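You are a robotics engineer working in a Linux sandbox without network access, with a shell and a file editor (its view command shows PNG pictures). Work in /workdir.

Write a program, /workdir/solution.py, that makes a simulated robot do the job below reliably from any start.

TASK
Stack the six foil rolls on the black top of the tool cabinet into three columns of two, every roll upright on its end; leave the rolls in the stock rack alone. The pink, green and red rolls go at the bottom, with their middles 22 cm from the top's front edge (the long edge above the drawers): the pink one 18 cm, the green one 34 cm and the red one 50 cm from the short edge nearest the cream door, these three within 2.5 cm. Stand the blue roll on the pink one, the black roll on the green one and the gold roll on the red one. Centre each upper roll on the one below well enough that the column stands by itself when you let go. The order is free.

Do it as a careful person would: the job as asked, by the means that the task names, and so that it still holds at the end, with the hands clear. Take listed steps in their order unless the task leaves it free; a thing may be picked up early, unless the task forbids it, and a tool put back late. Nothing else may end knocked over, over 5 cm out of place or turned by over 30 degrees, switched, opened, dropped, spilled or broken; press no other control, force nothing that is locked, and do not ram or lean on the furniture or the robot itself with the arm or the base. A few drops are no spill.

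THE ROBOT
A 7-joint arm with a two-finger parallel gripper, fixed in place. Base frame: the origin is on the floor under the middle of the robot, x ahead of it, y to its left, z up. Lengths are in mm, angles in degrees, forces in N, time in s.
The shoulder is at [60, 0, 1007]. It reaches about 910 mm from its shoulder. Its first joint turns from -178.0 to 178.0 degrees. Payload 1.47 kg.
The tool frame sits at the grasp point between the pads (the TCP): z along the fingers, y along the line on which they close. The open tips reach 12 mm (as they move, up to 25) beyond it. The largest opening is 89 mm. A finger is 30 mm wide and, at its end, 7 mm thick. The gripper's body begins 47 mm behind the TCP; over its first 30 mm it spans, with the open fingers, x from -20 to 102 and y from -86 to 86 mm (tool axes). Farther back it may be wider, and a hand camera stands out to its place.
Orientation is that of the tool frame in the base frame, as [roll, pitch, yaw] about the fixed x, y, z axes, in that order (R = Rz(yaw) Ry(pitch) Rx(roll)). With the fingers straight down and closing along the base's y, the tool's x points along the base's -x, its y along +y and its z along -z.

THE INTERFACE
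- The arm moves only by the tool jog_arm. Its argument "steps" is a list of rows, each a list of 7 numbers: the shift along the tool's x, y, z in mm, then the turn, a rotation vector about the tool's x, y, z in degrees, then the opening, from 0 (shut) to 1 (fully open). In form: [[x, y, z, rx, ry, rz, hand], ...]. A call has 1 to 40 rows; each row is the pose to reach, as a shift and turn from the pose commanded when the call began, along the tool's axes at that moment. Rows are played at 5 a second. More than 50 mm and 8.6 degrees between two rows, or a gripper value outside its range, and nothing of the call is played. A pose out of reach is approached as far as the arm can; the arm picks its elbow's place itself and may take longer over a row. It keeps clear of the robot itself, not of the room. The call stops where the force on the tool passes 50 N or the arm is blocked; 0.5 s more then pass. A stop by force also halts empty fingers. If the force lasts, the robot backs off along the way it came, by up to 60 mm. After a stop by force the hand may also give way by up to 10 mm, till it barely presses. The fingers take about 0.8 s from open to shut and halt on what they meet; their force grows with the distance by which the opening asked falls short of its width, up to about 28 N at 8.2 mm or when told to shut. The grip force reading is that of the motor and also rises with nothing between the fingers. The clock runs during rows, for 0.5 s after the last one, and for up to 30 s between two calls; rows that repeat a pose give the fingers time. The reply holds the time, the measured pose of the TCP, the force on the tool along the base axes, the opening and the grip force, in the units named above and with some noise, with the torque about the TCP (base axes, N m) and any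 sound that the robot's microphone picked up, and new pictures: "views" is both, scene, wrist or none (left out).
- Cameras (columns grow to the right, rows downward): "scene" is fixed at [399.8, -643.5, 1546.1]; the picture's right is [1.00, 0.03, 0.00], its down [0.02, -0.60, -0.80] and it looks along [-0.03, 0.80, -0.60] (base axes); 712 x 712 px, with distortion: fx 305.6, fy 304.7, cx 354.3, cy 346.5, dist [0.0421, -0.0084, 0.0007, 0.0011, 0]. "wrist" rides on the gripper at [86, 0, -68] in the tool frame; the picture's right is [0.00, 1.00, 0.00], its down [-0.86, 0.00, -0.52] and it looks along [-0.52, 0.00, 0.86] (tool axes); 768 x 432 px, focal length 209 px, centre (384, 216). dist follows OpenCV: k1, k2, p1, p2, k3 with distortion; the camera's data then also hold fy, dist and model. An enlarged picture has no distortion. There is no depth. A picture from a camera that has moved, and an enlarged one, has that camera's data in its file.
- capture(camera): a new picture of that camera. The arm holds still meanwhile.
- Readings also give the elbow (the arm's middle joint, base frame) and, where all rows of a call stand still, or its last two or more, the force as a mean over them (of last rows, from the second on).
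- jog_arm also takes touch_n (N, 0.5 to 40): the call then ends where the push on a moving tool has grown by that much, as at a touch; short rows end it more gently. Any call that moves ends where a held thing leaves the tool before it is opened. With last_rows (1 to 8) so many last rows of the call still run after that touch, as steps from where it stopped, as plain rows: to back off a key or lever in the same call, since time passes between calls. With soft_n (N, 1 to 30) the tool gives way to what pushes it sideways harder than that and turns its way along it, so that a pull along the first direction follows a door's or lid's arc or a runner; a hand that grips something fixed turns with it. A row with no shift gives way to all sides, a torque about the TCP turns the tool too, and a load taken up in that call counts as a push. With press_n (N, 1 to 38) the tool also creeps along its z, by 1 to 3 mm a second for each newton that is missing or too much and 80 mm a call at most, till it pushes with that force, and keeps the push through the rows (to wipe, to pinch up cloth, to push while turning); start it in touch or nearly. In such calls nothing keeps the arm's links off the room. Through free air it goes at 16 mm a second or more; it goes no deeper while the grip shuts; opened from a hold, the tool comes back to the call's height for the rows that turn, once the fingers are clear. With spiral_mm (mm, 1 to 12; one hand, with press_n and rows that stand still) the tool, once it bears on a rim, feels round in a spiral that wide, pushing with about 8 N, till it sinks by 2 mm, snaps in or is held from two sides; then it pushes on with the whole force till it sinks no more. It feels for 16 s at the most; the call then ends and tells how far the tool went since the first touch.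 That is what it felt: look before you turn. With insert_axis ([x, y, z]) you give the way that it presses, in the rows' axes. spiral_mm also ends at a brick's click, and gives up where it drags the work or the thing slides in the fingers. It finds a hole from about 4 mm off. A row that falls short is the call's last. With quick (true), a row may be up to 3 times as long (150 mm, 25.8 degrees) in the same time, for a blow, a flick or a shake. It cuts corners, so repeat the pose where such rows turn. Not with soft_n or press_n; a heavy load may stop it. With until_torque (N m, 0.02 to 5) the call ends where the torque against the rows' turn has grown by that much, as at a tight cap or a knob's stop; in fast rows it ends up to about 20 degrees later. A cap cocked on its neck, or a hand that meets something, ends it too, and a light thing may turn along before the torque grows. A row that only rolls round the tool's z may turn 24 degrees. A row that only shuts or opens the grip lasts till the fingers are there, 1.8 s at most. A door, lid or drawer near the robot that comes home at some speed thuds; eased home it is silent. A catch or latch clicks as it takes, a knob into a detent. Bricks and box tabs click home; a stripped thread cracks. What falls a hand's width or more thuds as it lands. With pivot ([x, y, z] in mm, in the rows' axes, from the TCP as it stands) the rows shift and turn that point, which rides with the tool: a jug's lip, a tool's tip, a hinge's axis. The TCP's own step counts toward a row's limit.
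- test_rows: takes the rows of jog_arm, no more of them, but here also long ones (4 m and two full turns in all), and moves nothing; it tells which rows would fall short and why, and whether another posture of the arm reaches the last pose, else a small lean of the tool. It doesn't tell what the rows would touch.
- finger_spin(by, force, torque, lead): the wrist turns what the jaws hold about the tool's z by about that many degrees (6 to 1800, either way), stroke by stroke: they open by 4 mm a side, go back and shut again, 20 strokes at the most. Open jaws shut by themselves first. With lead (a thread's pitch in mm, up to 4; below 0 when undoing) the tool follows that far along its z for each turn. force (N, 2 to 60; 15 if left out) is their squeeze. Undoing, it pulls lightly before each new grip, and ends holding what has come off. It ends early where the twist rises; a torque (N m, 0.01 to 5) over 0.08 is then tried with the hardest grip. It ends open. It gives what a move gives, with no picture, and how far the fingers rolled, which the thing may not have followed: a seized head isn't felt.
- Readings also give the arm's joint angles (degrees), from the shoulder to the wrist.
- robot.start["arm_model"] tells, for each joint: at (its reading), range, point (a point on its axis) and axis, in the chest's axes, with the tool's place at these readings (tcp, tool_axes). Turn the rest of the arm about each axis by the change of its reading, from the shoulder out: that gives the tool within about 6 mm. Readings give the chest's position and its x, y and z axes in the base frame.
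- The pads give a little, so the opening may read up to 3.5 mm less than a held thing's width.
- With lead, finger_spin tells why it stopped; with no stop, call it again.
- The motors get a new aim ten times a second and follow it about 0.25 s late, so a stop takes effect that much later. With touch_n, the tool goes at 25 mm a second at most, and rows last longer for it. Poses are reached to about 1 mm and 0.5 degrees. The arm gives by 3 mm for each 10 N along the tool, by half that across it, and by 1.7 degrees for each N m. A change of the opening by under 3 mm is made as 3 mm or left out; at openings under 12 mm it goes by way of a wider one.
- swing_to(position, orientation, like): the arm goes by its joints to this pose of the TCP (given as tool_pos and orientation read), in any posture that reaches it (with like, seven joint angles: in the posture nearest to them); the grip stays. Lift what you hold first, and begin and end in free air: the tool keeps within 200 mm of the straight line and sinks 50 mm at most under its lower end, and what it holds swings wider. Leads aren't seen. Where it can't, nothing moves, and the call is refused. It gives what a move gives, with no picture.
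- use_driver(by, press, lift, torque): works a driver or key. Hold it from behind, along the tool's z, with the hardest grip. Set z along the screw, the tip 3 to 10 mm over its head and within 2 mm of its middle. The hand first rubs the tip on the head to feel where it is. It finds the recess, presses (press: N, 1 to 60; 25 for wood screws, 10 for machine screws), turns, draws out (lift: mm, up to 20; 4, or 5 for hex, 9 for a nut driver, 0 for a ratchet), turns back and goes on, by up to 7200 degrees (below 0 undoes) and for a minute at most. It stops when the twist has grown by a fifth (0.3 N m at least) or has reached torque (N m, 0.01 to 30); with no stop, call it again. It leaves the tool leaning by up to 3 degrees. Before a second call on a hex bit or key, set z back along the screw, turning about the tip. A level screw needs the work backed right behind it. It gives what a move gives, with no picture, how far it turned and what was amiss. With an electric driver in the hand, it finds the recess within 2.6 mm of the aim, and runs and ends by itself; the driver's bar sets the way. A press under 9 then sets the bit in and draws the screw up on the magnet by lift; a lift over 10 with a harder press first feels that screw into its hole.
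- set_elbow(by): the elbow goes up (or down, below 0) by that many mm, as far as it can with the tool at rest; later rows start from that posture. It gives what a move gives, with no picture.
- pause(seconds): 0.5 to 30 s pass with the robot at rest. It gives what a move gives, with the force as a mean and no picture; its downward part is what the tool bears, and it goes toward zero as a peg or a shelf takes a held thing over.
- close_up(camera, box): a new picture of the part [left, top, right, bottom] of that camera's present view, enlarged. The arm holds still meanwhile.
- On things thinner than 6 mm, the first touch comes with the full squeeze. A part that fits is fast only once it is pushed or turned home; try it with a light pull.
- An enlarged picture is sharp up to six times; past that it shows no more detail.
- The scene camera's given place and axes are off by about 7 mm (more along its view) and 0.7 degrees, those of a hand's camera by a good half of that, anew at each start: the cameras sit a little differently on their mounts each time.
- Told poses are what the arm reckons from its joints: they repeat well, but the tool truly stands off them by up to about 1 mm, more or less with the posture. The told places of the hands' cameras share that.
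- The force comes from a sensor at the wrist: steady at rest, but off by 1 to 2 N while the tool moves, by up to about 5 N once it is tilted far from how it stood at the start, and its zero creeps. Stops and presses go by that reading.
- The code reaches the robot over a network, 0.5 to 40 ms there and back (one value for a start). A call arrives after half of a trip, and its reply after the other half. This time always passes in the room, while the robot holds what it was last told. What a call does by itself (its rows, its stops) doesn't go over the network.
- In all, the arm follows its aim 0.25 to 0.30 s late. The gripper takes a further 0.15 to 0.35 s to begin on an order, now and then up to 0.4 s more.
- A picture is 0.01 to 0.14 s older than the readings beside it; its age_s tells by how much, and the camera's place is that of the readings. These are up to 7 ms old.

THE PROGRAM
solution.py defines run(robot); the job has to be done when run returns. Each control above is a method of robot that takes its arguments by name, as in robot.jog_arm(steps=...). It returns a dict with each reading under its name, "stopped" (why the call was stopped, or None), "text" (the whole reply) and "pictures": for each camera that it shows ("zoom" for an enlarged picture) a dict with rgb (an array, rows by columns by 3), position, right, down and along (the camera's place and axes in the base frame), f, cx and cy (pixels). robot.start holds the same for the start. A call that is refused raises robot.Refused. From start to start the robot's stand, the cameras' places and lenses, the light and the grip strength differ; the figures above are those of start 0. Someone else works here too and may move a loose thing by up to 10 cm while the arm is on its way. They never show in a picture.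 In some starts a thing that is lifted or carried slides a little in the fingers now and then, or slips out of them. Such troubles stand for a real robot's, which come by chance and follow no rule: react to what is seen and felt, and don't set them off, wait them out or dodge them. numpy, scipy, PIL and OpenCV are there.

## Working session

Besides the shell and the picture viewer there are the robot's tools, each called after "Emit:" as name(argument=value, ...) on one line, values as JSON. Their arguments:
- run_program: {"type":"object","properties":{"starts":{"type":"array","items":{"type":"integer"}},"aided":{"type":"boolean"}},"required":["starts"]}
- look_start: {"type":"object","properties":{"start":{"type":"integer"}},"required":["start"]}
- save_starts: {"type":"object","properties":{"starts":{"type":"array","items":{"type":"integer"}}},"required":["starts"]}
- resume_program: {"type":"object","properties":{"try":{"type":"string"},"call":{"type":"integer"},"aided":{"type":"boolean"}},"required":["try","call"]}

Start 0 reads:
clock: 0.0
tool_pos: [185.5, 260.5, 1311.5]
orientation: [-180.0, 0.0, 179.9]
force: [0.0, 0.0, 0.0]
moment: [0.0, 0.0, 0.0]
gripper_width: 88.7
grip_force: 0.1
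joint angles: [62.1, -15.6, 1.4, 71.8, 0.5, 123.8, -116.1]
elbow: [46.1, -24.0, 1303.1]
chest position: [0.1, 0.1, 1007.0]
chest axes: [[1.0, -0.0002, 0.0], [0.0002, 1.0, 0.0], [0.0, 0.0, 1.0]]
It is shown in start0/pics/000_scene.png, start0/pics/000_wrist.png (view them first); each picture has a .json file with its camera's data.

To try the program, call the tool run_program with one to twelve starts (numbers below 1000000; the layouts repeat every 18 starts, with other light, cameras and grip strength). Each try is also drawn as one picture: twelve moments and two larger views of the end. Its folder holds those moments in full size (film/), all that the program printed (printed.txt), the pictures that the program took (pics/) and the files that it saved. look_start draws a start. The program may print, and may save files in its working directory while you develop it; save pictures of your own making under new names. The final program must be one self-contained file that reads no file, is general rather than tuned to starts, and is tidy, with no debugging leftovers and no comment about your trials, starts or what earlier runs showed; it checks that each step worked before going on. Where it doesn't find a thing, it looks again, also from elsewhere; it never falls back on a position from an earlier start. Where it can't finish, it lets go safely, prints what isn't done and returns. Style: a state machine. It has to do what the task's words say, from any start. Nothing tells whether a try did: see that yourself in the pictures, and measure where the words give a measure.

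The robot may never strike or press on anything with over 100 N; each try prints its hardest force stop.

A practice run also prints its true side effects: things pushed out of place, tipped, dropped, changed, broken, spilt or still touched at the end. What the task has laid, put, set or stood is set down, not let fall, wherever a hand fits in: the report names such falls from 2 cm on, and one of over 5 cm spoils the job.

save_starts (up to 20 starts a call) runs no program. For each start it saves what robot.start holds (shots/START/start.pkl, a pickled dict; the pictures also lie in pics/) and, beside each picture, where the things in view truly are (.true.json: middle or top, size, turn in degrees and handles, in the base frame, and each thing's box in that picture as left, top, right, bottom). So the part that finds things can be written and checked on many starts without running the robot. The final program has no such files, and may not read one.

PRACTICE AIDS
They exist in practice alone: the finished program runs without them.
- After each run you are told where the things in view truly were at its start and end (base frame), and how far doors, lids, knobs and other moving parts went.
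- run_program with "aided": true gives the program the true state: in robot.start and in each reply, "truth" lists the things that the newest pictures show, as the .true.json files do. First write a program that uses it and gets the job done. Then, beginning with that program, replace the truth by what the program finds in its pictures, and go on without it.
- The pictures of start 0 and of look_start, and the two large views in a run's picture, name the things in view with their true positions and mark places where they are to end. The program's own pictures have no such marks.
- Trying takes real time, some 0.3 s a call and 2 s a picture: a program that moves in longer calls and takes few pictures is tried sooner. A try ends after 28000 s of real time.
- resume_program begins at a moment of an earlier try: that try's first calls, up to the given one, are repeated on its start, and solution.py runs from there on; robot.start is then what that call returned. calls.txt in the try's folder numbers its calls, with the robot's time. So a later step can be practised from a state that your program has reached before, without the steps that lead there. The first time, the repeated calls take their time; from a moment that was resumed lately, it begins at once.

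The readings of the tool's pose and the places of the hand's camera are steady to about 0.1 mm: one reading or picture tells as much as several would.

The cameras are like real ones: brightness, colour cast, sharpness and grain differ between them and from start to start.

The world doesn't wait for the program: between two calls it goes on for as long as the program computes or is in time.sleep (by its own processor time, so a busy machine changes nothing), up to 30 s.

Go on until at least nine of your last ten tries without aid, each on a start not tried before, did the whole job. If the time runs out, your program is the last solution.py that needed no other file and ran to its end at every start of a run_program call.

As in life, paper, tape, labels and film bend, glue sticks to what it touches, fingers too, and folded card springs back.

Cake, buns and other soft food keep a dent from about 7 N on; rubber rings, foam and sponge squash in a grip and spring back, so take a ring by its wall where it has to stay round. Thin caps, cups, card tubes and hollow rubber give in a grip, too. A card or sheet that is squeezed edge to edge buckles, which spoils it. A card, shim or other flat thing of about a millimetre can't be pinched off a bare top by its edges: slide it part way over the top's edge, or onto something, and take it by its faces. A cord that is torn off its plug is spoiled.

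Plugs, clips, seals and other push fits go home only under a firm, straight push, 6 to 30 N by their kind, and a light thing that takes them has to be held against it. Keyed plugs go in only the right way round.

```bash
cd /workdir; ls -laR . | head -50; cat start0/pics/*.json; nproc; python3 -c "import numpy, scipy, cv2, PIL; print(numpy.__version__, scipy.__version__, cv2.__version__, PIL.__version__)"
```

```text
.:
total 16
drwxr-xr-x  4 agent agent 4096 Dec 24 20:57 .
drwxr-xr-x 22 root  root  4096 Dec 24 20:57 ..
drwxr-xr-x  2 agent agent 4096 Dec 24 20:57 pics
drwxr-xr-x  3 agent agent 4096 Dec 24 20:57 start0

./pics:
total 8
drwxr-xr-x 2 agent agent 4096 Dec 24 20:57 .
drwxr-xr-x 4 agent agent 4096 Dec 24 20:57 ..

./start0:
total 12
drwxr-xr-x 3 agent agent 4096 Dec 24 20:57 .
drwxr-xr-x 4 agent agent 4096 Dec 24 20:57 ..
drwxr-xr-x 2 agent agent 4096 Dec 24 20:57 pics

./start0/pics:
total 1016
drwxr-xr-x 2 agent agent   4096 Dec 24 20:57 .
drwxr-xr-x 3 agent agent   4096 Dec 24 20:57 ..
-rw-r--r-- 1 agent agent    274 Jan  1  1970 000_scene.json
-rw-r--r-- 1 agent agent 517344 Jan  1  1970 000_scene.png
-rw-r--r-- 1 agent agent    194 Jan  1  1970 000_wrist.json
-rw-r--r-- 1 agent agent 502678 Jan  1  1970 000_wrist.png
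{"position": [399.8, -643.5, 1546.1], "right": [0.9994, 0.0342, 0.0], "down": [0.0204, -0.5968, -0.8022], "along": [-0.0275, 0.8017, -0.5971], "f": 305.6, "cx": 354.3, "cy": 346.5, "fy": 304.7, "dist": [0.0421, -0.0084, 0.0007, 0.0011, 0], "model": "radial", "age_s": 0.094}{"position": [98.8, 261.2, 1380.0], "right": [0.0034, 1.0, -0.0003], "down": [0.8568, -0.0027, 0.5157], "along": [0.5157, -0.0021, -0.8568], "f": 208.9, "cx": 384.0, "cy": 216.0, "age_s": 0.053}2
2.3.5 1.16.1 4.12.0 12.3.0
```

View /workdir/start0/pics/000_scene.png

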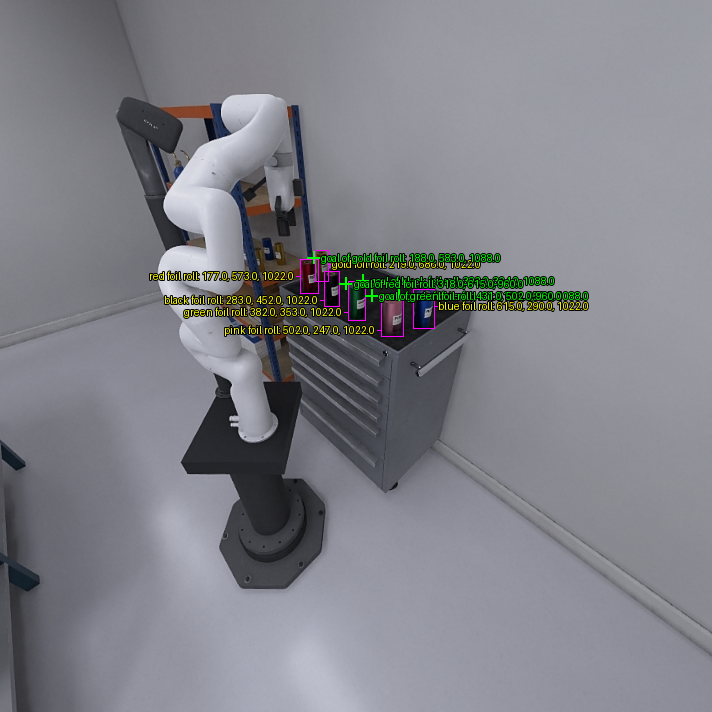

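View /workdir/start0/pics/000_wrist.png

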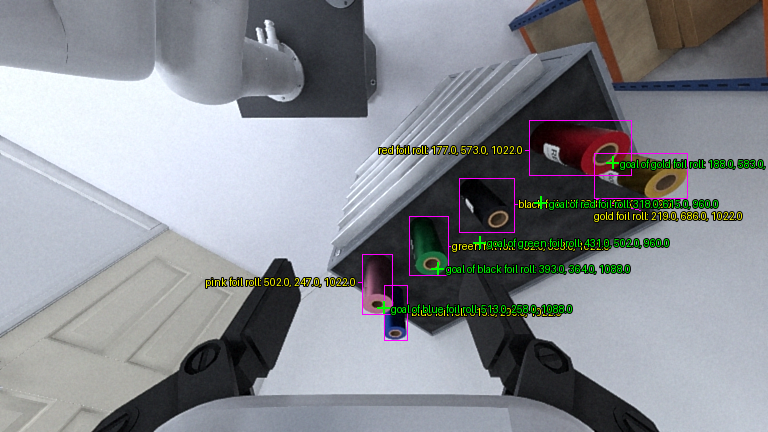

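Emit:
save_starts(starts=[0,1,2,3,4,5,6,7,8,9,10,11,12,13,14,15,16,17])

```text
shots/0: start.pkl, pics/000_scene.true.json, pics/000_wrist.true.json
shots/1: start.pkl, pics/000_scene.true.json, pics/000_wrist.true.json
shots/2: start.pkl, pics/000_scene.true.json, pics/000_wrist.true.json
shots/3: start.pkl, pics/000_scene.true.json, pics/000_wrist.true.json
shots/4: start.pkl, pics/000_scene.true.json, pics/000_wrist.true.json
shots/5: start.pkl, pics/000_scene.true.json, pics/000_wrist.true.json
shots/6: start.pkl, pics/000_scene.true.json, pics/000_wrist.true.json
shots/7: start.pkl, pics/000_scene.true.json, pics/000_wrist.true.json
shots/8: start.pkl, pics/000_scene.true.json, pics/000_wrist.true.json
shots/9: start.pkl, pics/000_scene.true.json, pics/000_wrist.true.json
shots/10: start.pkl, pics/000_scene.true.json, pics/000_wrist.true.json
shots/11: start.pkl, pics/000_scene.true.json, pics/000_wrist.true.json
shots/12: start.pkl, pics/000_scene.true.json, pics/000_wrist.true.json
shots/13: start.pkl, pics/000_scene.true.json, pics/000_wrist.true.json
shots/14: start.pkl, pics/000_scene.true.json, pics/000_wrist.true.json
shots/15: start.pkl, pics/000_scene.true.json, pics/000_wrist.true.json
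shots/16: start.pkl, pics/000_scene.true.json, pics/000_wrist.true.json
shots/17: start.pkl, pics/000_scene.true.json, pics/000_wrist.true.json
```

```bash
cd /workdir; ls -R shots/0; cat shots/0/pics/000_scene.true.json; echo; cat shots/0/pics/000_wrist.true.json; python3 -c "
import pickle
s=pickle.load(open('shots/0/start.pkl','rb'))
for k,v in s.items():
    if k=='pictures':
        for c,p in v.items():
            print(c,{a:(b.shape if hasattr(b,'shape') and b.ndim==3 else b) for a,b in p.items()})
    else: print(k,repr(v))
"
```

```text
shots/0:
pics
start.pkl

shots/0/pics:
000_scene.json
000_scene.png
000_scene.true.json
000_wrist.json
000_wrist.png
000_wrist.true.json
{"time_s": 0.0, "things": [{"name": "pink foil roll", "centre": [502.0, 247.0, 1022.0], "size": [67.0, 67.0, 125.0], "yaw": 45.0, "tilt": 0, "foot_top_z": [960.0, 1085.0], "box": [381, 294, 403, 336]}, {"name": "tool cabinet top", "top": [437.0, 508.0, 960.0], "size": [656.0, 436.0], "yaw": -45.0}, {"name": "blue foil roll", "centre": [615.0, 290.0, 1022.0], "size": [57.0, 57.0, 125.0], "yaw": 45.0, "tilt": 0, "foot_top_z": [960.0, 1085.0], "box": [413, 289, 434, 328]}, {"name": "green foil roll", "centre": [382.0, 353.0, 1022.0], "size": [60.0, 60.0, 125.0], "yaw": 45.0, "tilt": 0, "foot_top_z": [960.0, 1085.0], "box": [348, 281, 365, 320]}, {"name": "black foil roll", "centre": [283.0, 452.0, 1022.0], "size": [51.0, 51.0, 125.0], "yaw": 45.0, "tilt": 0, "foot_top_z": [960.0, 1085.0], "box": [324, 271, 339, 306]}, {"name": "red foil roll", "centre": [177.0, 573.0, 1022.0], "size": [61.0, 61.0, 125.0], "yaw": 45.0, "tilt": 0, "foot_top_z": [960.0, 1085.0], "box": [300, 259, 318, 293]}, {"name": "gold foil roll", "centre": [219.0, 686.0, 1022.0], "size": [52.0, 52.0, 125.0], "yaw": 45.0, "tilt":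 0, "foot_top_z": [960.0, 1085.0], "box": [315, 250, 328, 281]}]}
{"time_s": 0.0, "things": [{"name": "pink foil roll", "centre": [502.0, 247.0, 1022.0], "size": [67.0, 67.0, 125.0], "yaw": 45.0, "tilt": 0, "foot_top_z": [960.0, 1085.0], "box": [362, 254, 392, 314]}, {"name": "tool cabinet top", "top": [437.0, 508.0, 960.0], "size": [656.0, 436.0], "yaw": -45.0}, {"name": "blue foil roll", "centre": [615.0, 290.0, 1022.0], "size": [57.0, 57.0, 125.0], "yaw": 45.0, "tilt": 0, "foot_top_z": [960.0, 1085.0], "box": [384, 285, 407, 340]}, {"name": "green foil roll", "centre": [382.0, 353.0, 1022.0], "size": [60.0, 60.0, 125.0], "yaw": 45.0, "tilt": 0, "foot_top_z": [960.0, 1085.0], "box": [409, 216, 448, 275]}, {"name": "black foil roll", "centre": [283.0, 452.0, 1022.0], "size": [51.0, 51.0, 125.0], "yaw": 45.0, "tilt": 0, "foot_top_z": [960.0, 1085.0], "box": [459, 178, 514, 232]}, {"name": "red foil roll", "centre": [177.0, 573.0, 1022.0], "size": [61.0, 61.0, 125.0], "yaw": 45.0, "tilt": 0, "foot_top_z": [960.0, 1085.0], "box": [529, 120, 631, 175]}, {"name": "gold foil roll", "centre": [219.0, 686.0, 1022.0], "size": [52.0, 52.0, 125.0], "yaw": 45.0, "tilt": 0, "foot_top_z": [960.0, 1085.0], "box": [594, 153, 687, 198]}]}stopped None
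text 'clock: 0.0\ntool_pos: [185.5, 260.5, 1311.5]\norientation: [-180.0, 0.0, 179.9]\nforce: [0.0, 0.0, 0.0]\nmoment: [0.0, 0.0, 0.0]\ngripper_width: 88.7\ngrip_force: 0.1\njoint angles: [62.1, -15.6, 1.4, 71.8, 0.5, 123.8, -116.1]\nelbow: [46.1, -24.0, 1303.1]\nchest position: [0.1, 0.1, 1007.0]\nchest axes: [[1.0, -0.0002, 0.0], [0.0002, 1.0, 0.0], [0.0, 0.0, 1.0]]'
clock 0.0
tool_pos [185.5, 260.5, 1311.5]
orientation [-180.0, 0.0, 179.9]
force [0.0, 0.0, 0.0]
moment [0.0, 0.0, 0.0]
gripper_width 88.7
grip_force 0.1
joint angles [62.1, -15.6, 1.4, 71.8, 0.5, 123.8, -116.1]
elbow [46.1, -24.0, 1303.1]
chest position [0.1, 0.1, 1007.0]
chest axes [[1.0, -0.0002, 0.0], [0.0002, 1.0, 0.0], [0.0, 0.0, 1.0]]
scene {'position': array([ 399.8, -643.5, 1546.1]), 'right': array([0.9994, 0.0342, 0.    ]), 'down': array([ 0.0204, -0.5968, -0.8022]), 'along': array([-0.0275,  0.8017, -0.5971]), 'f': 305.6, 'cx': 354.3, 'cy': 346.5, 'fy': 304.7, 'dist': array([ 0.0421, -0.0084,  0.0007,  0.0011,  0.    ]), 'model': 'radial', 'age_s': 0.094, 'rgb': (712, 712, 3)}
wrist {'position': array([  98.8,  261.2, 1380. ]), 'right': array([ 3.4e-03,  1.0e+00, -3.0e-04]), 'down': array([ 0.8568, -0.0027,  0.5157]), 'along': array([ 0.5157, -0.0021, -0.8568]), 'f': 208.9, 'cx': 384.0, 'cy': 216.0, 'age_s': 0.053, 'rgb': (432, 768, 3)}
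arm_model {'at': [62.09, -15.59, 1.44, 71.75, 0.49, 123.81, -116.11], 'range': [[-175.0, 175.0], [-116.0, 118.0], [-175.0, 175.0], [-3.0, 181.0], [-175.0, 175.0], [-95.0, 178.0], [-175.0, 175.0]], 'point': [[60.0, 0.0, 0.0], [60.0, 0.0, 0.0], [23.1, -69.6, 282.2], [45.6, -24.3, 296.3], [151.9, 192.4, 551.4], [151.9, 192.4, 551.4], [185.5, 260.7, 454.4]], 'axis': [[0.0, 0.0, 1.0], [-0.8837, 0.4681, 0.0], [-0.1258, -0.2375, 0.9632], [-0.8947, 0.4466, -0.0068], [0.3676, 0.7449, 0.5568], [-0.8969, 0.4423, 0.0004], [-0.0002, 0.0006, -1.0]], 'slides': [False, False, False, False, False, False, False], 'tcp': [185.4, 260.7, 304.6], 'tool_axes': [[-1.0, 0.0024, 0.0002], [0.0024, 1.0, 0.0006], [-0.0002, 0.0006, -1.0]]}
```

```bash
cd /workdir; python3 -c "
import pickle,json,numpy as np
for i in range(18):
    s=pickle.load(open(f'shots/{i}/start.pkl','rb'))
    t=json.load(open(f'shots/{i}/pics/000_scene.true.json'))['things']
    tw=json.load(open(f'shots/{i}/pics/000_wrist.true.json'))['things']
    d={x['name']:x for x in t+tw}
    top=d['tool cabinet top']
    print(i,s['tool_pos'],s['orientation'],s['joint angles'],s['chest position'],s['pictures']['scene']['position'],s['pictures']['scene']['f'],s['pictures']['wrist']['f'],s['pictures']['wrist'].get('dist'),len(t),len(tw))
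    print('   top',top)
    a=np.radians(top['yaw']);u=np.array([np.cos(a),np.sin(a)]);v=np.array([-u[1],u[0]])
    for n,x in d.items():
        if 'roll' in n:
            c=np.array(x['centre'][:2])-top['top'][:2]
            print('     ',n,x['centre'],x['size'],x['tilt'],x['yaw'],np.round([c@u,c@v]))
        elif 'top' not in n: print(x)
"
python3 -c "
from PIL import Image
for cam,(w,h),n in (('scene',(712,712),3),('wrist',(768,432),3)):
  for k in range(2):
    im=Image.new('RGB',(w*3,h*3))
    for j in range(9):
        im.paste(Image.open(f'shots/{k*9+j}/pics/000_{cam}.png'),((j%3)*w,(j//3)*h))
    im.save(f'/tmp/m_{cam}{k}.png')
"
```

```text
0 [185.5, 260.5, 1311.5] [-180.0, 0.0, 179.9] [62.1, -15.6, 1.4, 71.8, 0.5, 123.8, -116.1] [0.1, 0.1, 1007.0] [ 399.8 -643.5 1546.1] 305.6 208.9 None 7 7
   top {'name': 'tool cabinet top', 'top': [437.0, 508.0, 960.0], 'size': [656.0, 436.0], 'yaw': -45.0}
      pink foil roll [502.0, 247.0, 1022.0] [67.0, 67.0, 125.0] 0 45.0 [ 231. -139.]
      blue foil roll [615.0, 290.0, 1022.0] [57.0, 57.0, 125.0] 0 45.0 [280. -28.]
      green foil roll [382.0, 353.0, 1022.0] [60.0, 60.0, 125.0] 0 45.0 [  71. -148.]
      black foil roll [283.0, 452.0, 1022.0] [51.0, 51.0, 125.0] 0 45.0 [ -69. -148.]
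      red foil roll [177.0, 573.0, 1022.0] [61.0, 61.0, 125.0] 0 45.0 [-230. -138.]
      gold foil roll [219.0, 686.0, 1022.0] [52.0, 52.0, 125.0] 0 45.0 [-280.  -28.]
1 [133.7, 291.0, 1285.9] [-180.0, 0.0, 179.9] [63.5, -18.2, 8.0, 79.6, 2.8, 118.4, -107.4] [-0.0, -0.0, 1006.9] [  54.6  498.9 1704.3] 267.1 208.9 None 7 7
   top {'name': 'tool cabinet top', 'top': [437.0, 437.0, 960.0], 'size': [656.0, 436.0], 'yaw': -45.0}
      pink foil roll [502.0, 177.0, 1022.0] [67.0, 67.0, 125.0] 0 45.0 [ 230. -138.]
      blue foil roll [615.0, 219.0, 1022.0] [57.0, 57.0, 125.0] 0 45.0 [280. -28.]
      green foil roll [382.0, 283.0, 1022.0] [60.0, 60.0, 125.0] 0 45.0 [  70. -148.]
      black foil roll [283.0, 382.0, 1022.0] [51.0, 51.0, 125.0] 0 45.0 [ -70. -148.]
      red foil roll [177.0, 502.0, 1022.0] [61.0, 61.0, 125.0] 0 45.0 [-230. -138.]
      gold foil roll [219.0, 615.0, 1022.0] [52.0, 52.0, 125.0] 0 45.0 [-280.  -28.]
2 [92.3, 306.7, 1285.8] [-179.9, 0.0, 180.0] [83.1, -16.5, 0.6, 78.3, 0.2, 118.2, -96.2] [-0.1, 0.0, 1007.0] [ 399.1  646.4 1703.8] 349.2 208.9 None 7 7
   top {'name': 'tool cabinet top', 'top': [472.0, 472.0, 960.0], 'size': [656.0, 436.0], 'yaw': -45.0}
      pink foil roll [537.0, 212.0, 1022.0] [67.0, 67.0, 125.0] 0 45.0 [ 230. -138.]
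      blue foil roll [651.0, 254.0, 1022.0] [57.0, 57.0, 125.0] 0 45.0 [281. -28.]
      green foil roll [417.0, 318.0, 1022.0] [60.0, 60.0, 125.0] 0 45.0 [  70. -148.]
      black foil roll [318.0, 417.0, 1022.0] [51.0, 51.0, 125.0] 0 45.0 [ -70. -148.]
      red foil roll [212.0, 537.0, 1022.0] [61.0, 61.0, 125.0] 0 45.0 [-230. -138.]
      gold foil roll [255.0, 650.0, 1022.0] [52.0, 52.0, 125.0] 0 45.0 [-279.  -28.]
3 [356.7, 46.2, 1285.8] [-179.9, 0.0, -180.0] [81.5, -29.4, -38.4, 78.1, -21.5, 123.8, -145.5] [0.0, 0.0, 1006.8] [  52.   496.2 1704. ] 291.1 208.9 None 7 7
   top {'name': 'tool cabinet top', 'top': [543.0, 331.0, 960.0], 'size': [656.0, 436.0], 'yaw': -45.0}
      pink foil roll [608.0, 71.0, 1022.0] [67.0, 67.0, 125.0] 0 45.0 [ 230. -138.]
      blue foil roll [721.0, 113.0, 1022.0] [57.0, 57.0, 125.0] 0 45.0 [280. -28.]
      green foil roll [488.0, 177.0, 1022.0] [60.0, 60.0, 125.0] 0 45.0 [  70. -148.]
      black foil roll [389.0, 276.0, 1022.0] [51.0, 51.0, 125.0] 0 45.0 [ -70. -148.]
      red foil roll [283.0, 396.0, 1022.0] [61.0, 61.0, 125.0] 0 45.0 [-230. -138.]
      gold foil roll [325.0, 509.0, 1022.0] [52.0, 52.0, 125.0] 0 45.0 [-280.  -28.]
4 [304.0, 100.0, 1286.1] [179.9, 0.0, 179.9] [81.1, -31.4, -28.4, 83.3, -17.3, 123.7, -133.5] [0.1, -0.0, 1007.0] [ 398.5  646.2 1703.9] 340.3 208.9 None 7 7
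   top {'name': 'tool cabinet top', 'top': [437.0, 508.0, 960.0], 'size': [656.0, 436.0], 'yaw': -45.0}
      pink foil roll [502.0, 247.0, 1022.0] [67.0, 67.0, 125.0] 0 45.0 [ 231. -139.]
      blue foil roll [615.0, 290.0, 1022.0] [57.0, 57.0, 125.0] 0 45.0 [280. -28.]
      green foil roll [382.0, 353.0, 1022.0] [60.0, 60.0, 125.0] 0 45.0 [  71. -148.]
      black foil roll [283.0, 452.0, 1022.0] [51.0, 51.0, 125.0] 0 45.0 [ -69. -148.]
      red foil roll [177.0, 573.0, 1022.0] [61.0, 61.0, 125.0] 0 45.0 [-230. -138.]
      gold foil roll [219.0, 686.0, 1022.0] [52.0, 52.0, 125.0] 0 45.0 [-280.  -28.]
5 [121.2, 296.7, 1286.3] [179.9, 0.0, 179.8] [67.5, -17.8, 7.1, 79.2, 2.5, 118.3, -104.4] [0.0, 0.0, 1007.0] [ 222.4  647.1 1703.7] 323.7 208.9 None 7 7
   top {'name': 'tool cabinet top', 'top': [437.0, 437.0, 960.0], 'size': [656.0, 436.0], 'yaw': -45.0}
      pink foil roll [502.0, 177.0, 1022.0] [67.0, 67.0, 125.0] 0 45.0 [ 230. -138.]
      blue foil roll [615.0, 219.0, 1022.0] [57.0, 57.0, 125.0] 0 45.0 [280. -28.]
      green foil roll [382.0, 283.0, 1022.0] [60.0, 60.0, 125.0] 0 45.0 [  70. -148.]
      black foil roll [283.0, 382.0, 1022.0] [51.0, 51.0, 125.0] 0 45.0 [ -70. -148.]
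      red foil roll [177.0, 502.0, 1022.0] [61.0, 61.0, 125.0] 0 45.0 [-230. -138.]
      gold foil roll [219.0, 615.0, 1022.0] [52.0, 52.0, 125.0] 0 45.0 [-280.  -28.]
6 [275.1, 164.2, 1285.9] [179.9, 0.0, 179.9] [53.5, -23.5, -9.2, 83.6, -4.1, 119.5, -136.9] [0.1, 0.0, 1007.1] [ 222.7  647.  1703.9] 350.8 208.9 None 7 7
   top {'name': 'tool cabinet top', 'top': [472.0, 472.0, 960.0], 'size': [656.0, 436.0], 'yaw': -45.0}
      pink foil roll [537.0, 212.0, 1022.0] [67.0, 67.0, 125.0] 0 45.0 [ 230. -138.]
      blue foil roll [651.0, 254.0, 1022.0] [57.0, 57.0, 125.0] 0 45.0 [281. -28.]
      green foil roll [417.0, 318.0, 1022.0] [60.0, 60.0, 125.0] 0 45.0 [  70. -148.]
      black foil roll [318.0, 417.0, 1022.0] [51.0, 51.0, 125.0] 0 45.0 [ -70. -148.]
      red foil roll [212.0, 537.0, 1022.0] [61.0, 61.0, 125.0] 0 45.0 [-230. -138.]
      gold foil roll [255.0, 650.0, 1022.0] [52.0, 52.0, 125.0] 0 45.0 [-279.  -28.]
7 [315.6, -56.2, 1286.0] [-180.0, 0.1, -180.0] [-91.6, -38.4, 32.5, 82.2, 25.4, 128.7, 131.5] [-0.0, -0.1, 1006.9] [  54.1  644.7 1546.4] 272.3 208.9 None 7 7
   top {'name': 'tool cabinet top', 'top': [543.0, 331.0, 960.0], 'size': [656.0, 436.0], 'yaw': -45.0}
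      pink foil roll [608.0, 71.0, 1022.0] [67.0, 67.0, 125.0] 0 45.0 [ 230. -138.]
      blue foil roll [721.0, 113.0, 1022.0] [57.0, 57.0, 125.0] 0 45.0 [280. -28.]
      green foil roll [488.0, 177.0, 1022.0] [60.0, 60.0, 125.0] 0 45.0 [  70. -148.]
      black foil roll [389.0, 276.0, 1022.0] [51.0, 51.0, 125.0] 0 45.0 [ -70. -148.]
      red foil roll [283.0, 396.0, 1022.0] [61.0, 61.0, 125.0] 0 45.0 [-230. -138.]
      gold foil roll [325.0, 509.0, 1022.0] [52.0, 52.0, 125.0] 0 45.0 [-280.  -28.]
8 [58.8, 314.9, 1285.7] [-179.9, 0.0, 179.7] [89.7, -15.3, 0.4, 77.3, 0.1, 118.1, -89.6] [-0.1, -0.1, 1006.8] [ 398.   646.4 1703.9] 277.6 208.9 None 7 7
   top {'name': 'tool cabinet top', 'top': [437.0, 508.0, 960.0], 'size': [656.0, 436.0], 'yaw': -45.0}
      pink foil roll [502.0, 247.0, 1022.0] [67.0, 67.0, 125.0] 0 45.0 [ 231. -139.]
      blue foil roll [615.0, 290.0, 1022.0] [57.0, 57.0, 125.0] 0 45.0 [280. -28.]
      green foil roll [382.0, 353.0, 1022.0] [60.0, 60.0, 125.0] 0 45.0 [  71. -148.]
      black foil roll [283.0, 452.0, 1022.0] [51.0, 51.0, 125.0] 0 45.0 [ -69. -148.]
      red foil roll [177.0, 573.0, 1022.0] [61.0, 61.0, 125.0] 0 45.0 [-230. -138.]
      gold foil roll [219.0, 686.0, 1022.0] [52.0, 52.0, 125.0] 0 45.0 [-280.  -28.]
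9 [94.0, 306.9, 1286.3] [179.9, 0.0, 179.9] [76.5, -16.6, 4.8, 78.3, 1.5, 118.1, -98.0] [-0.1, 0.0, 1007.1] [  53.7  498.6 1703.9] 292.4 208.9 None 7 7
   top {'name': 'tool cabinet top', 'top': [437.0, 437.0, 960.0], 'size': [656.0, 436.0], 'yaw': -45.0}
      pink foil roll [502.0, 177.0, 1022.0] [67.0, 67.0, 125.0] 0 45.0 [ 230. -138.]
      blue foil roll [615.0, 219.0, 1022.0] [57.0, 57.0, 125.0] 0 45.0 [280. -28.]
      green foil roll [382.0, 283.0, 1022.0] [60.0, 60.0, 125.0] 0 45.0 [  70. -148.]
      black foil roll [283.0, 382.0, 1022.0] [51.0, 51.0, 125.0] 0 45.0 [ -70. -148.]
      red foil roll [177.0, 502.0, 1022.0] [61.0, 61.0, 125.0] 0 45.0 [-230. -138.]
      gold foil roll [219.0, 615.0, 1022.0] [52.0, 52.0, 125.0] 0 45.0 [-280.  -28.]
10 [293.0, 128.9, 1286.4] [-180.0, 0.0, -180.0] [66.2, -26.4, -19.9, 83.7, -10.2, 120.9, -137.1] [-0.0, -0.1, 1007.1] [  53.7  499.  1703.8] 352.1 208.9 None 7 7
   top {'name': 'tool cabinet top', 'top': [472.0, 472.0, 960.0], 'size': [656.0, 436.0], 'yaw': -45.0}
      pink foil roll [537.0, 212.0, 1022.0] [67.0, 67.0, 125.0] 0 45.0 [ 230. -138.]
      blue foil roll [651.0, 254.0, 1022.0] [57.0, 57.0, 125.0] 0 45.0 [281. -28.]
      green foil roll [417.0, 318.0, 1022.0] [60.0, 60.0, 125.0] 0 45.0 [  70. -148.]
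      black foil roll [318.0, 417.0, 1022.0] [51.0, 51.0, 125.0] 0 45.0 [ -70. -148.]
      red foil roll [212.0, 537.0, 1022.0] [61.0, 61.0, 125.0] 0 45.0 [-230. -138.]
      gold foil roll [255.0, 650.0, 1022.0] [52.0, 52.0, 125.0] 0 45.0 [-279.  -28.]
11 [312.1, -71.0, 1285.3] [180.0, -0.1, 179.7] [-102.5, -41.4, 33.1, 81.7, 28.5, 131.1, 123.4] [-0.1, -0.0, 1007.1] [  54.1  645.1 1545.9] 336.1 208.9 None 7 7
   top {'name': 'tool cabinet top', 'top': [543.0, 331.0, 960.0], 'size': [656.0, 436.0], 'yaw': -45.0}
      pink foil roll [608.0, 71.0, 1022.0] [67.0, 67.0, 125.0] 0 45.0 [ 230. -138.]
      blue foil roll [721.0, 113.0, 1022.0] [57.0, 57.0, 125.0] 0 45.0 [280. -28.]
      green foil roll [488.0, 177.0, 1022.0] [60.0, 60.0, 125.0] 0 45.0 [  70. -148.]
      black foil roll [389.0, 276.0, 1022.0] [51.0, 51.0, 125.0] 0 45.0 [ -70. -148.]
      red foil roll [283.0, 396.0, 1022.0] [61.0, 61.0, 125.0] 0 45.0 [-230. -138.]
      gold foil roll [325.0, 509.0, 1022.0] [52.0, 52.0, 125.0] 0 45.0 [-280.  -28.]
12 [272.9, 167.9, 1286.4] [179.9, 0.1, -180.0] [53.0, -23.3, -8.4, 83.4, -3.8, 119.5, -136.6] [-0.2, -0.0, 1006.9] [ 219.6  646.2 1703.8] 293.5 208.9 None 7 7
   top {'name': 'tool cabinet top', 'top': [437.0, 437.0, 960.0], 'size': [656.0, 436.0], 'yaw': -45.0}
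      pink foil roll [502.0, 177.0, 1022.0] [67.0, 67.0, 125.0] 0 45.0 [ 230. -138.]
      blue foil roll [615.0, 219.0, 1022.0] [57.0, 57.0, 125.0] 0 45.0 [280. -28.]
      green foil roll [382.0, 283.0, 1022.0] [60.0, 60.0, 125.0] 0 45.0 [  70. -148.]
      black foil roll [283.0, 382.0, 1022.0] [51.0, 51.0, 125.0] 0 45.0 [ -70. -148.]
      red foil roll [177.0, 502.0, 1022.0] [61.0, 61.0, 125.0] 0 45.0 [-230. -138.]
      gold foil roll [219.0, 615.0, 1022.0] [52.0, 52.0, 125.0] 0 45.0 [-280.  -28.]
13 [238.6, 309.9, 1285.9] [-180.0, 0.0, -180.0] [58.2, -7.2, 1.6, 69.4, 0.2, 117.8, -120.2] [0.1, -0.0, 1007.0] [ 398.6  646.4 1703.9] 305.4 208.9 None 7 7
   top {'name': 'tool cabinet top', 'top': [472.0, 472.0, 960.0], 'size': [656.0, 436.0], 'yaw': -45.0}
      pink foil roll [537.0, 212.0, 1022.0] [67.0, 67.0, 125.0] 0 45.0 [ 230. -138.]
      blue foil roll [651.0, 254.0, 1022.0] [57.0, 57.0, 125.0] 0 45.0 [281. -28.]
      green foil roll [417.0, 318.0, 1022.0] [60.0, 60.0, 125.0] 0 45.0 [  70. -148.]
      black foil roll [318.0, 417.0, 1022.0] [51.0, 51.0, 125.0] 0 45.0 [ -70. -148.]
      red foil roll [212.0, 537.0, 1022.0] [61.0, 61.0, 125.0] 0 45.0 [-230. -138.]
      gold foil roll [255.0, 650.0, 1022.0] [52.0, 52.0, 125.0] 0 45.0 [-279.  -28.]
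14 [139.9, 287.8, 1285.8] [180.0, 0.0, 180.0] [64.0, -18.4, 6.8, 79.8, 2.4, 118.4, -108.4] [-0.2, -0.0, 1006.9] [ 399.6 -493.  1546.8] 326.8 208.9 None 7 7
   top {'name': 'tool cabinet top', 'top': [543.0, 331.0, 960.0], 'size': [656.0, 436.0], 'yaw': -45.0}
      pink foil roll [608.0, 71.0, 1022.0] [67.0, 67.0, 125.0] 0 45.0 [ 230. -138.]
      blue foil roll [721.0, 113.0, 1022.0] [57.0, 57.0, 125.0] 0 45.0 [280. -28.]
      green foil roll [488.0, 177.0, 1022.0] [60.0, 60.0, 125.0] 0 45.0 [  70. -148.]
      black foil roll [389.0, 276.0, 1022.0] [51.0, 51.0, 125.0] 0 45.0 [ -70. -148.]
      red foil roll [283.0, 396.0, 1022.0] [61.0, 61.0, 125.0] 0 45.0 [-230. -138.]
      gold foil roll [325.0, 509.0, 1022.0] [52.0, 52.0, 125.0] 0 45.0 [-280.  -28.]
15 [195.8, 253.8, 1316.5] [-180.0, 0.0, 179.9] [60.3, -14.9, 1.0, 70.0, 0.3, 124.9, -118.4] [0.1, 0.1, 1006.8] [ 399.5  646.1 1703.9] 357.4 208.9 None 7 7
   top {'name': 'tool cabinet top', 'top': [472.0, 472.0, 960.0], 'size': [656.0, 436.0], 'yaw': -45.0}
      pink foil roll [537.0, 212.0, 1022.0] [67.0, 67.0, 125.0] 0 45.0 [ 230. -138.]
      blue foil roll [651.0, 254.0, 1022.0] [57.0, 57.0, 125.0] 0 45.0 [281. -28.]
      green foil roll [417.0, 318.0, 1022.0] [60.0, 60.0, 125.0] 0 45.0 [  70. -148.]
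      black foil roll [318.0, 417.0, 1022.0] [51.0, 51.0, 125.0] 0 45.0 [ -70. -148.]
      red foil roll [212.0, 537.0, 1022.0] [61.0, 61.0, 125.0] 0 45.0 [-230. -138.]
      gold foil roll [255.0, 650.0, 1022.0] [52.0, 52.0, 125.0] 0 45.0 [-279.  -28.]
16 [320.3, 2.9, 1286.4] [-179.7, 0.1, 180.0] [-95.0, -45.3, 32.3, 80.7, 32.4, 134.7, 133.1] [-0.0, 0.0, 1006.8] [  53.3  495.9 1704.8] 322.2 208.9 None 7 7
   top {'name': 'tool cabinet top', 'top': [543.0, 331.0, 960.0], 'size': [656.0, 436.0], 'yaw': -45.0}
      pink foil roll [608.0, 71.0, 1022.0] [67.0, 67.0, 125.0] 0 45.0 [ 230. -138.]
      blue foil roll [721.0, 113.0, 1022.0] [57.0, 57.0, 125.0] 0 45.0 [280. -28.]
      green foil roll [488.0, 177.0, 1022.0] [60.0, 60.0, 125.0] 0 45.0 [  70. -148.]
      black foil roll [389.0, 276.0, 1022.0] [51.0, 51.0, 125.0] 0 45.0 [ -70. -148.]
      red foil roll [283.0, 396.0, 1022.0] [61.0, 61.0, 125.0] 0 45.0 [-230. -138.]
      gold foil roll [325.0, 509.0, 1022.0] [52.0, 52.0, 125.0] 0 45.0 [-280.  -28.]
17 [217.6, 235.2, 1285.9] [180.0, 0.0, -180.0] [55.2, -20.9, 0.6, 82.0, 0.2, 118.9, -124.1] [0.0, -0.1, 1007.0] [ 401.8 -643.9 1545.8] 282.3 208.9 None 7 7
   top {'name': 'tool cabinet top', 'top': [543.0, 331.0, 960.0], 'size': [656.0, 436.0], 'yaw': -45.0}
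      pink foil roll [608.0, 71.0, 1022.0] [67.0, 67.0, 125.0] 0 45.0 [ 230. -138.]
      blue foil roll [721.0, 113.0, 1022.0] [57.0, 57.0, 125.0] 0 45.0 [280. -28.]
      green foil roll [488.0, 177.0, 1022.0] [60.0, 60.0, 125.0] 0 45.0 [  70. -148.]
      black foil roll [389.0, 276.0, 1022.0] [51.0, 51.0, 125.0] 0 45.0 [ -70. -148.]
      red foil roll [283.0, 396.0, 1022.0] [61.0, 61.0, 125.0] 0 45.0 [-230. -138.]
      gold foil roll [325.0, 509.0, 1022.0] [52.0, 52.0, 125.0] 0 45.0 [-280.  -28.]
```

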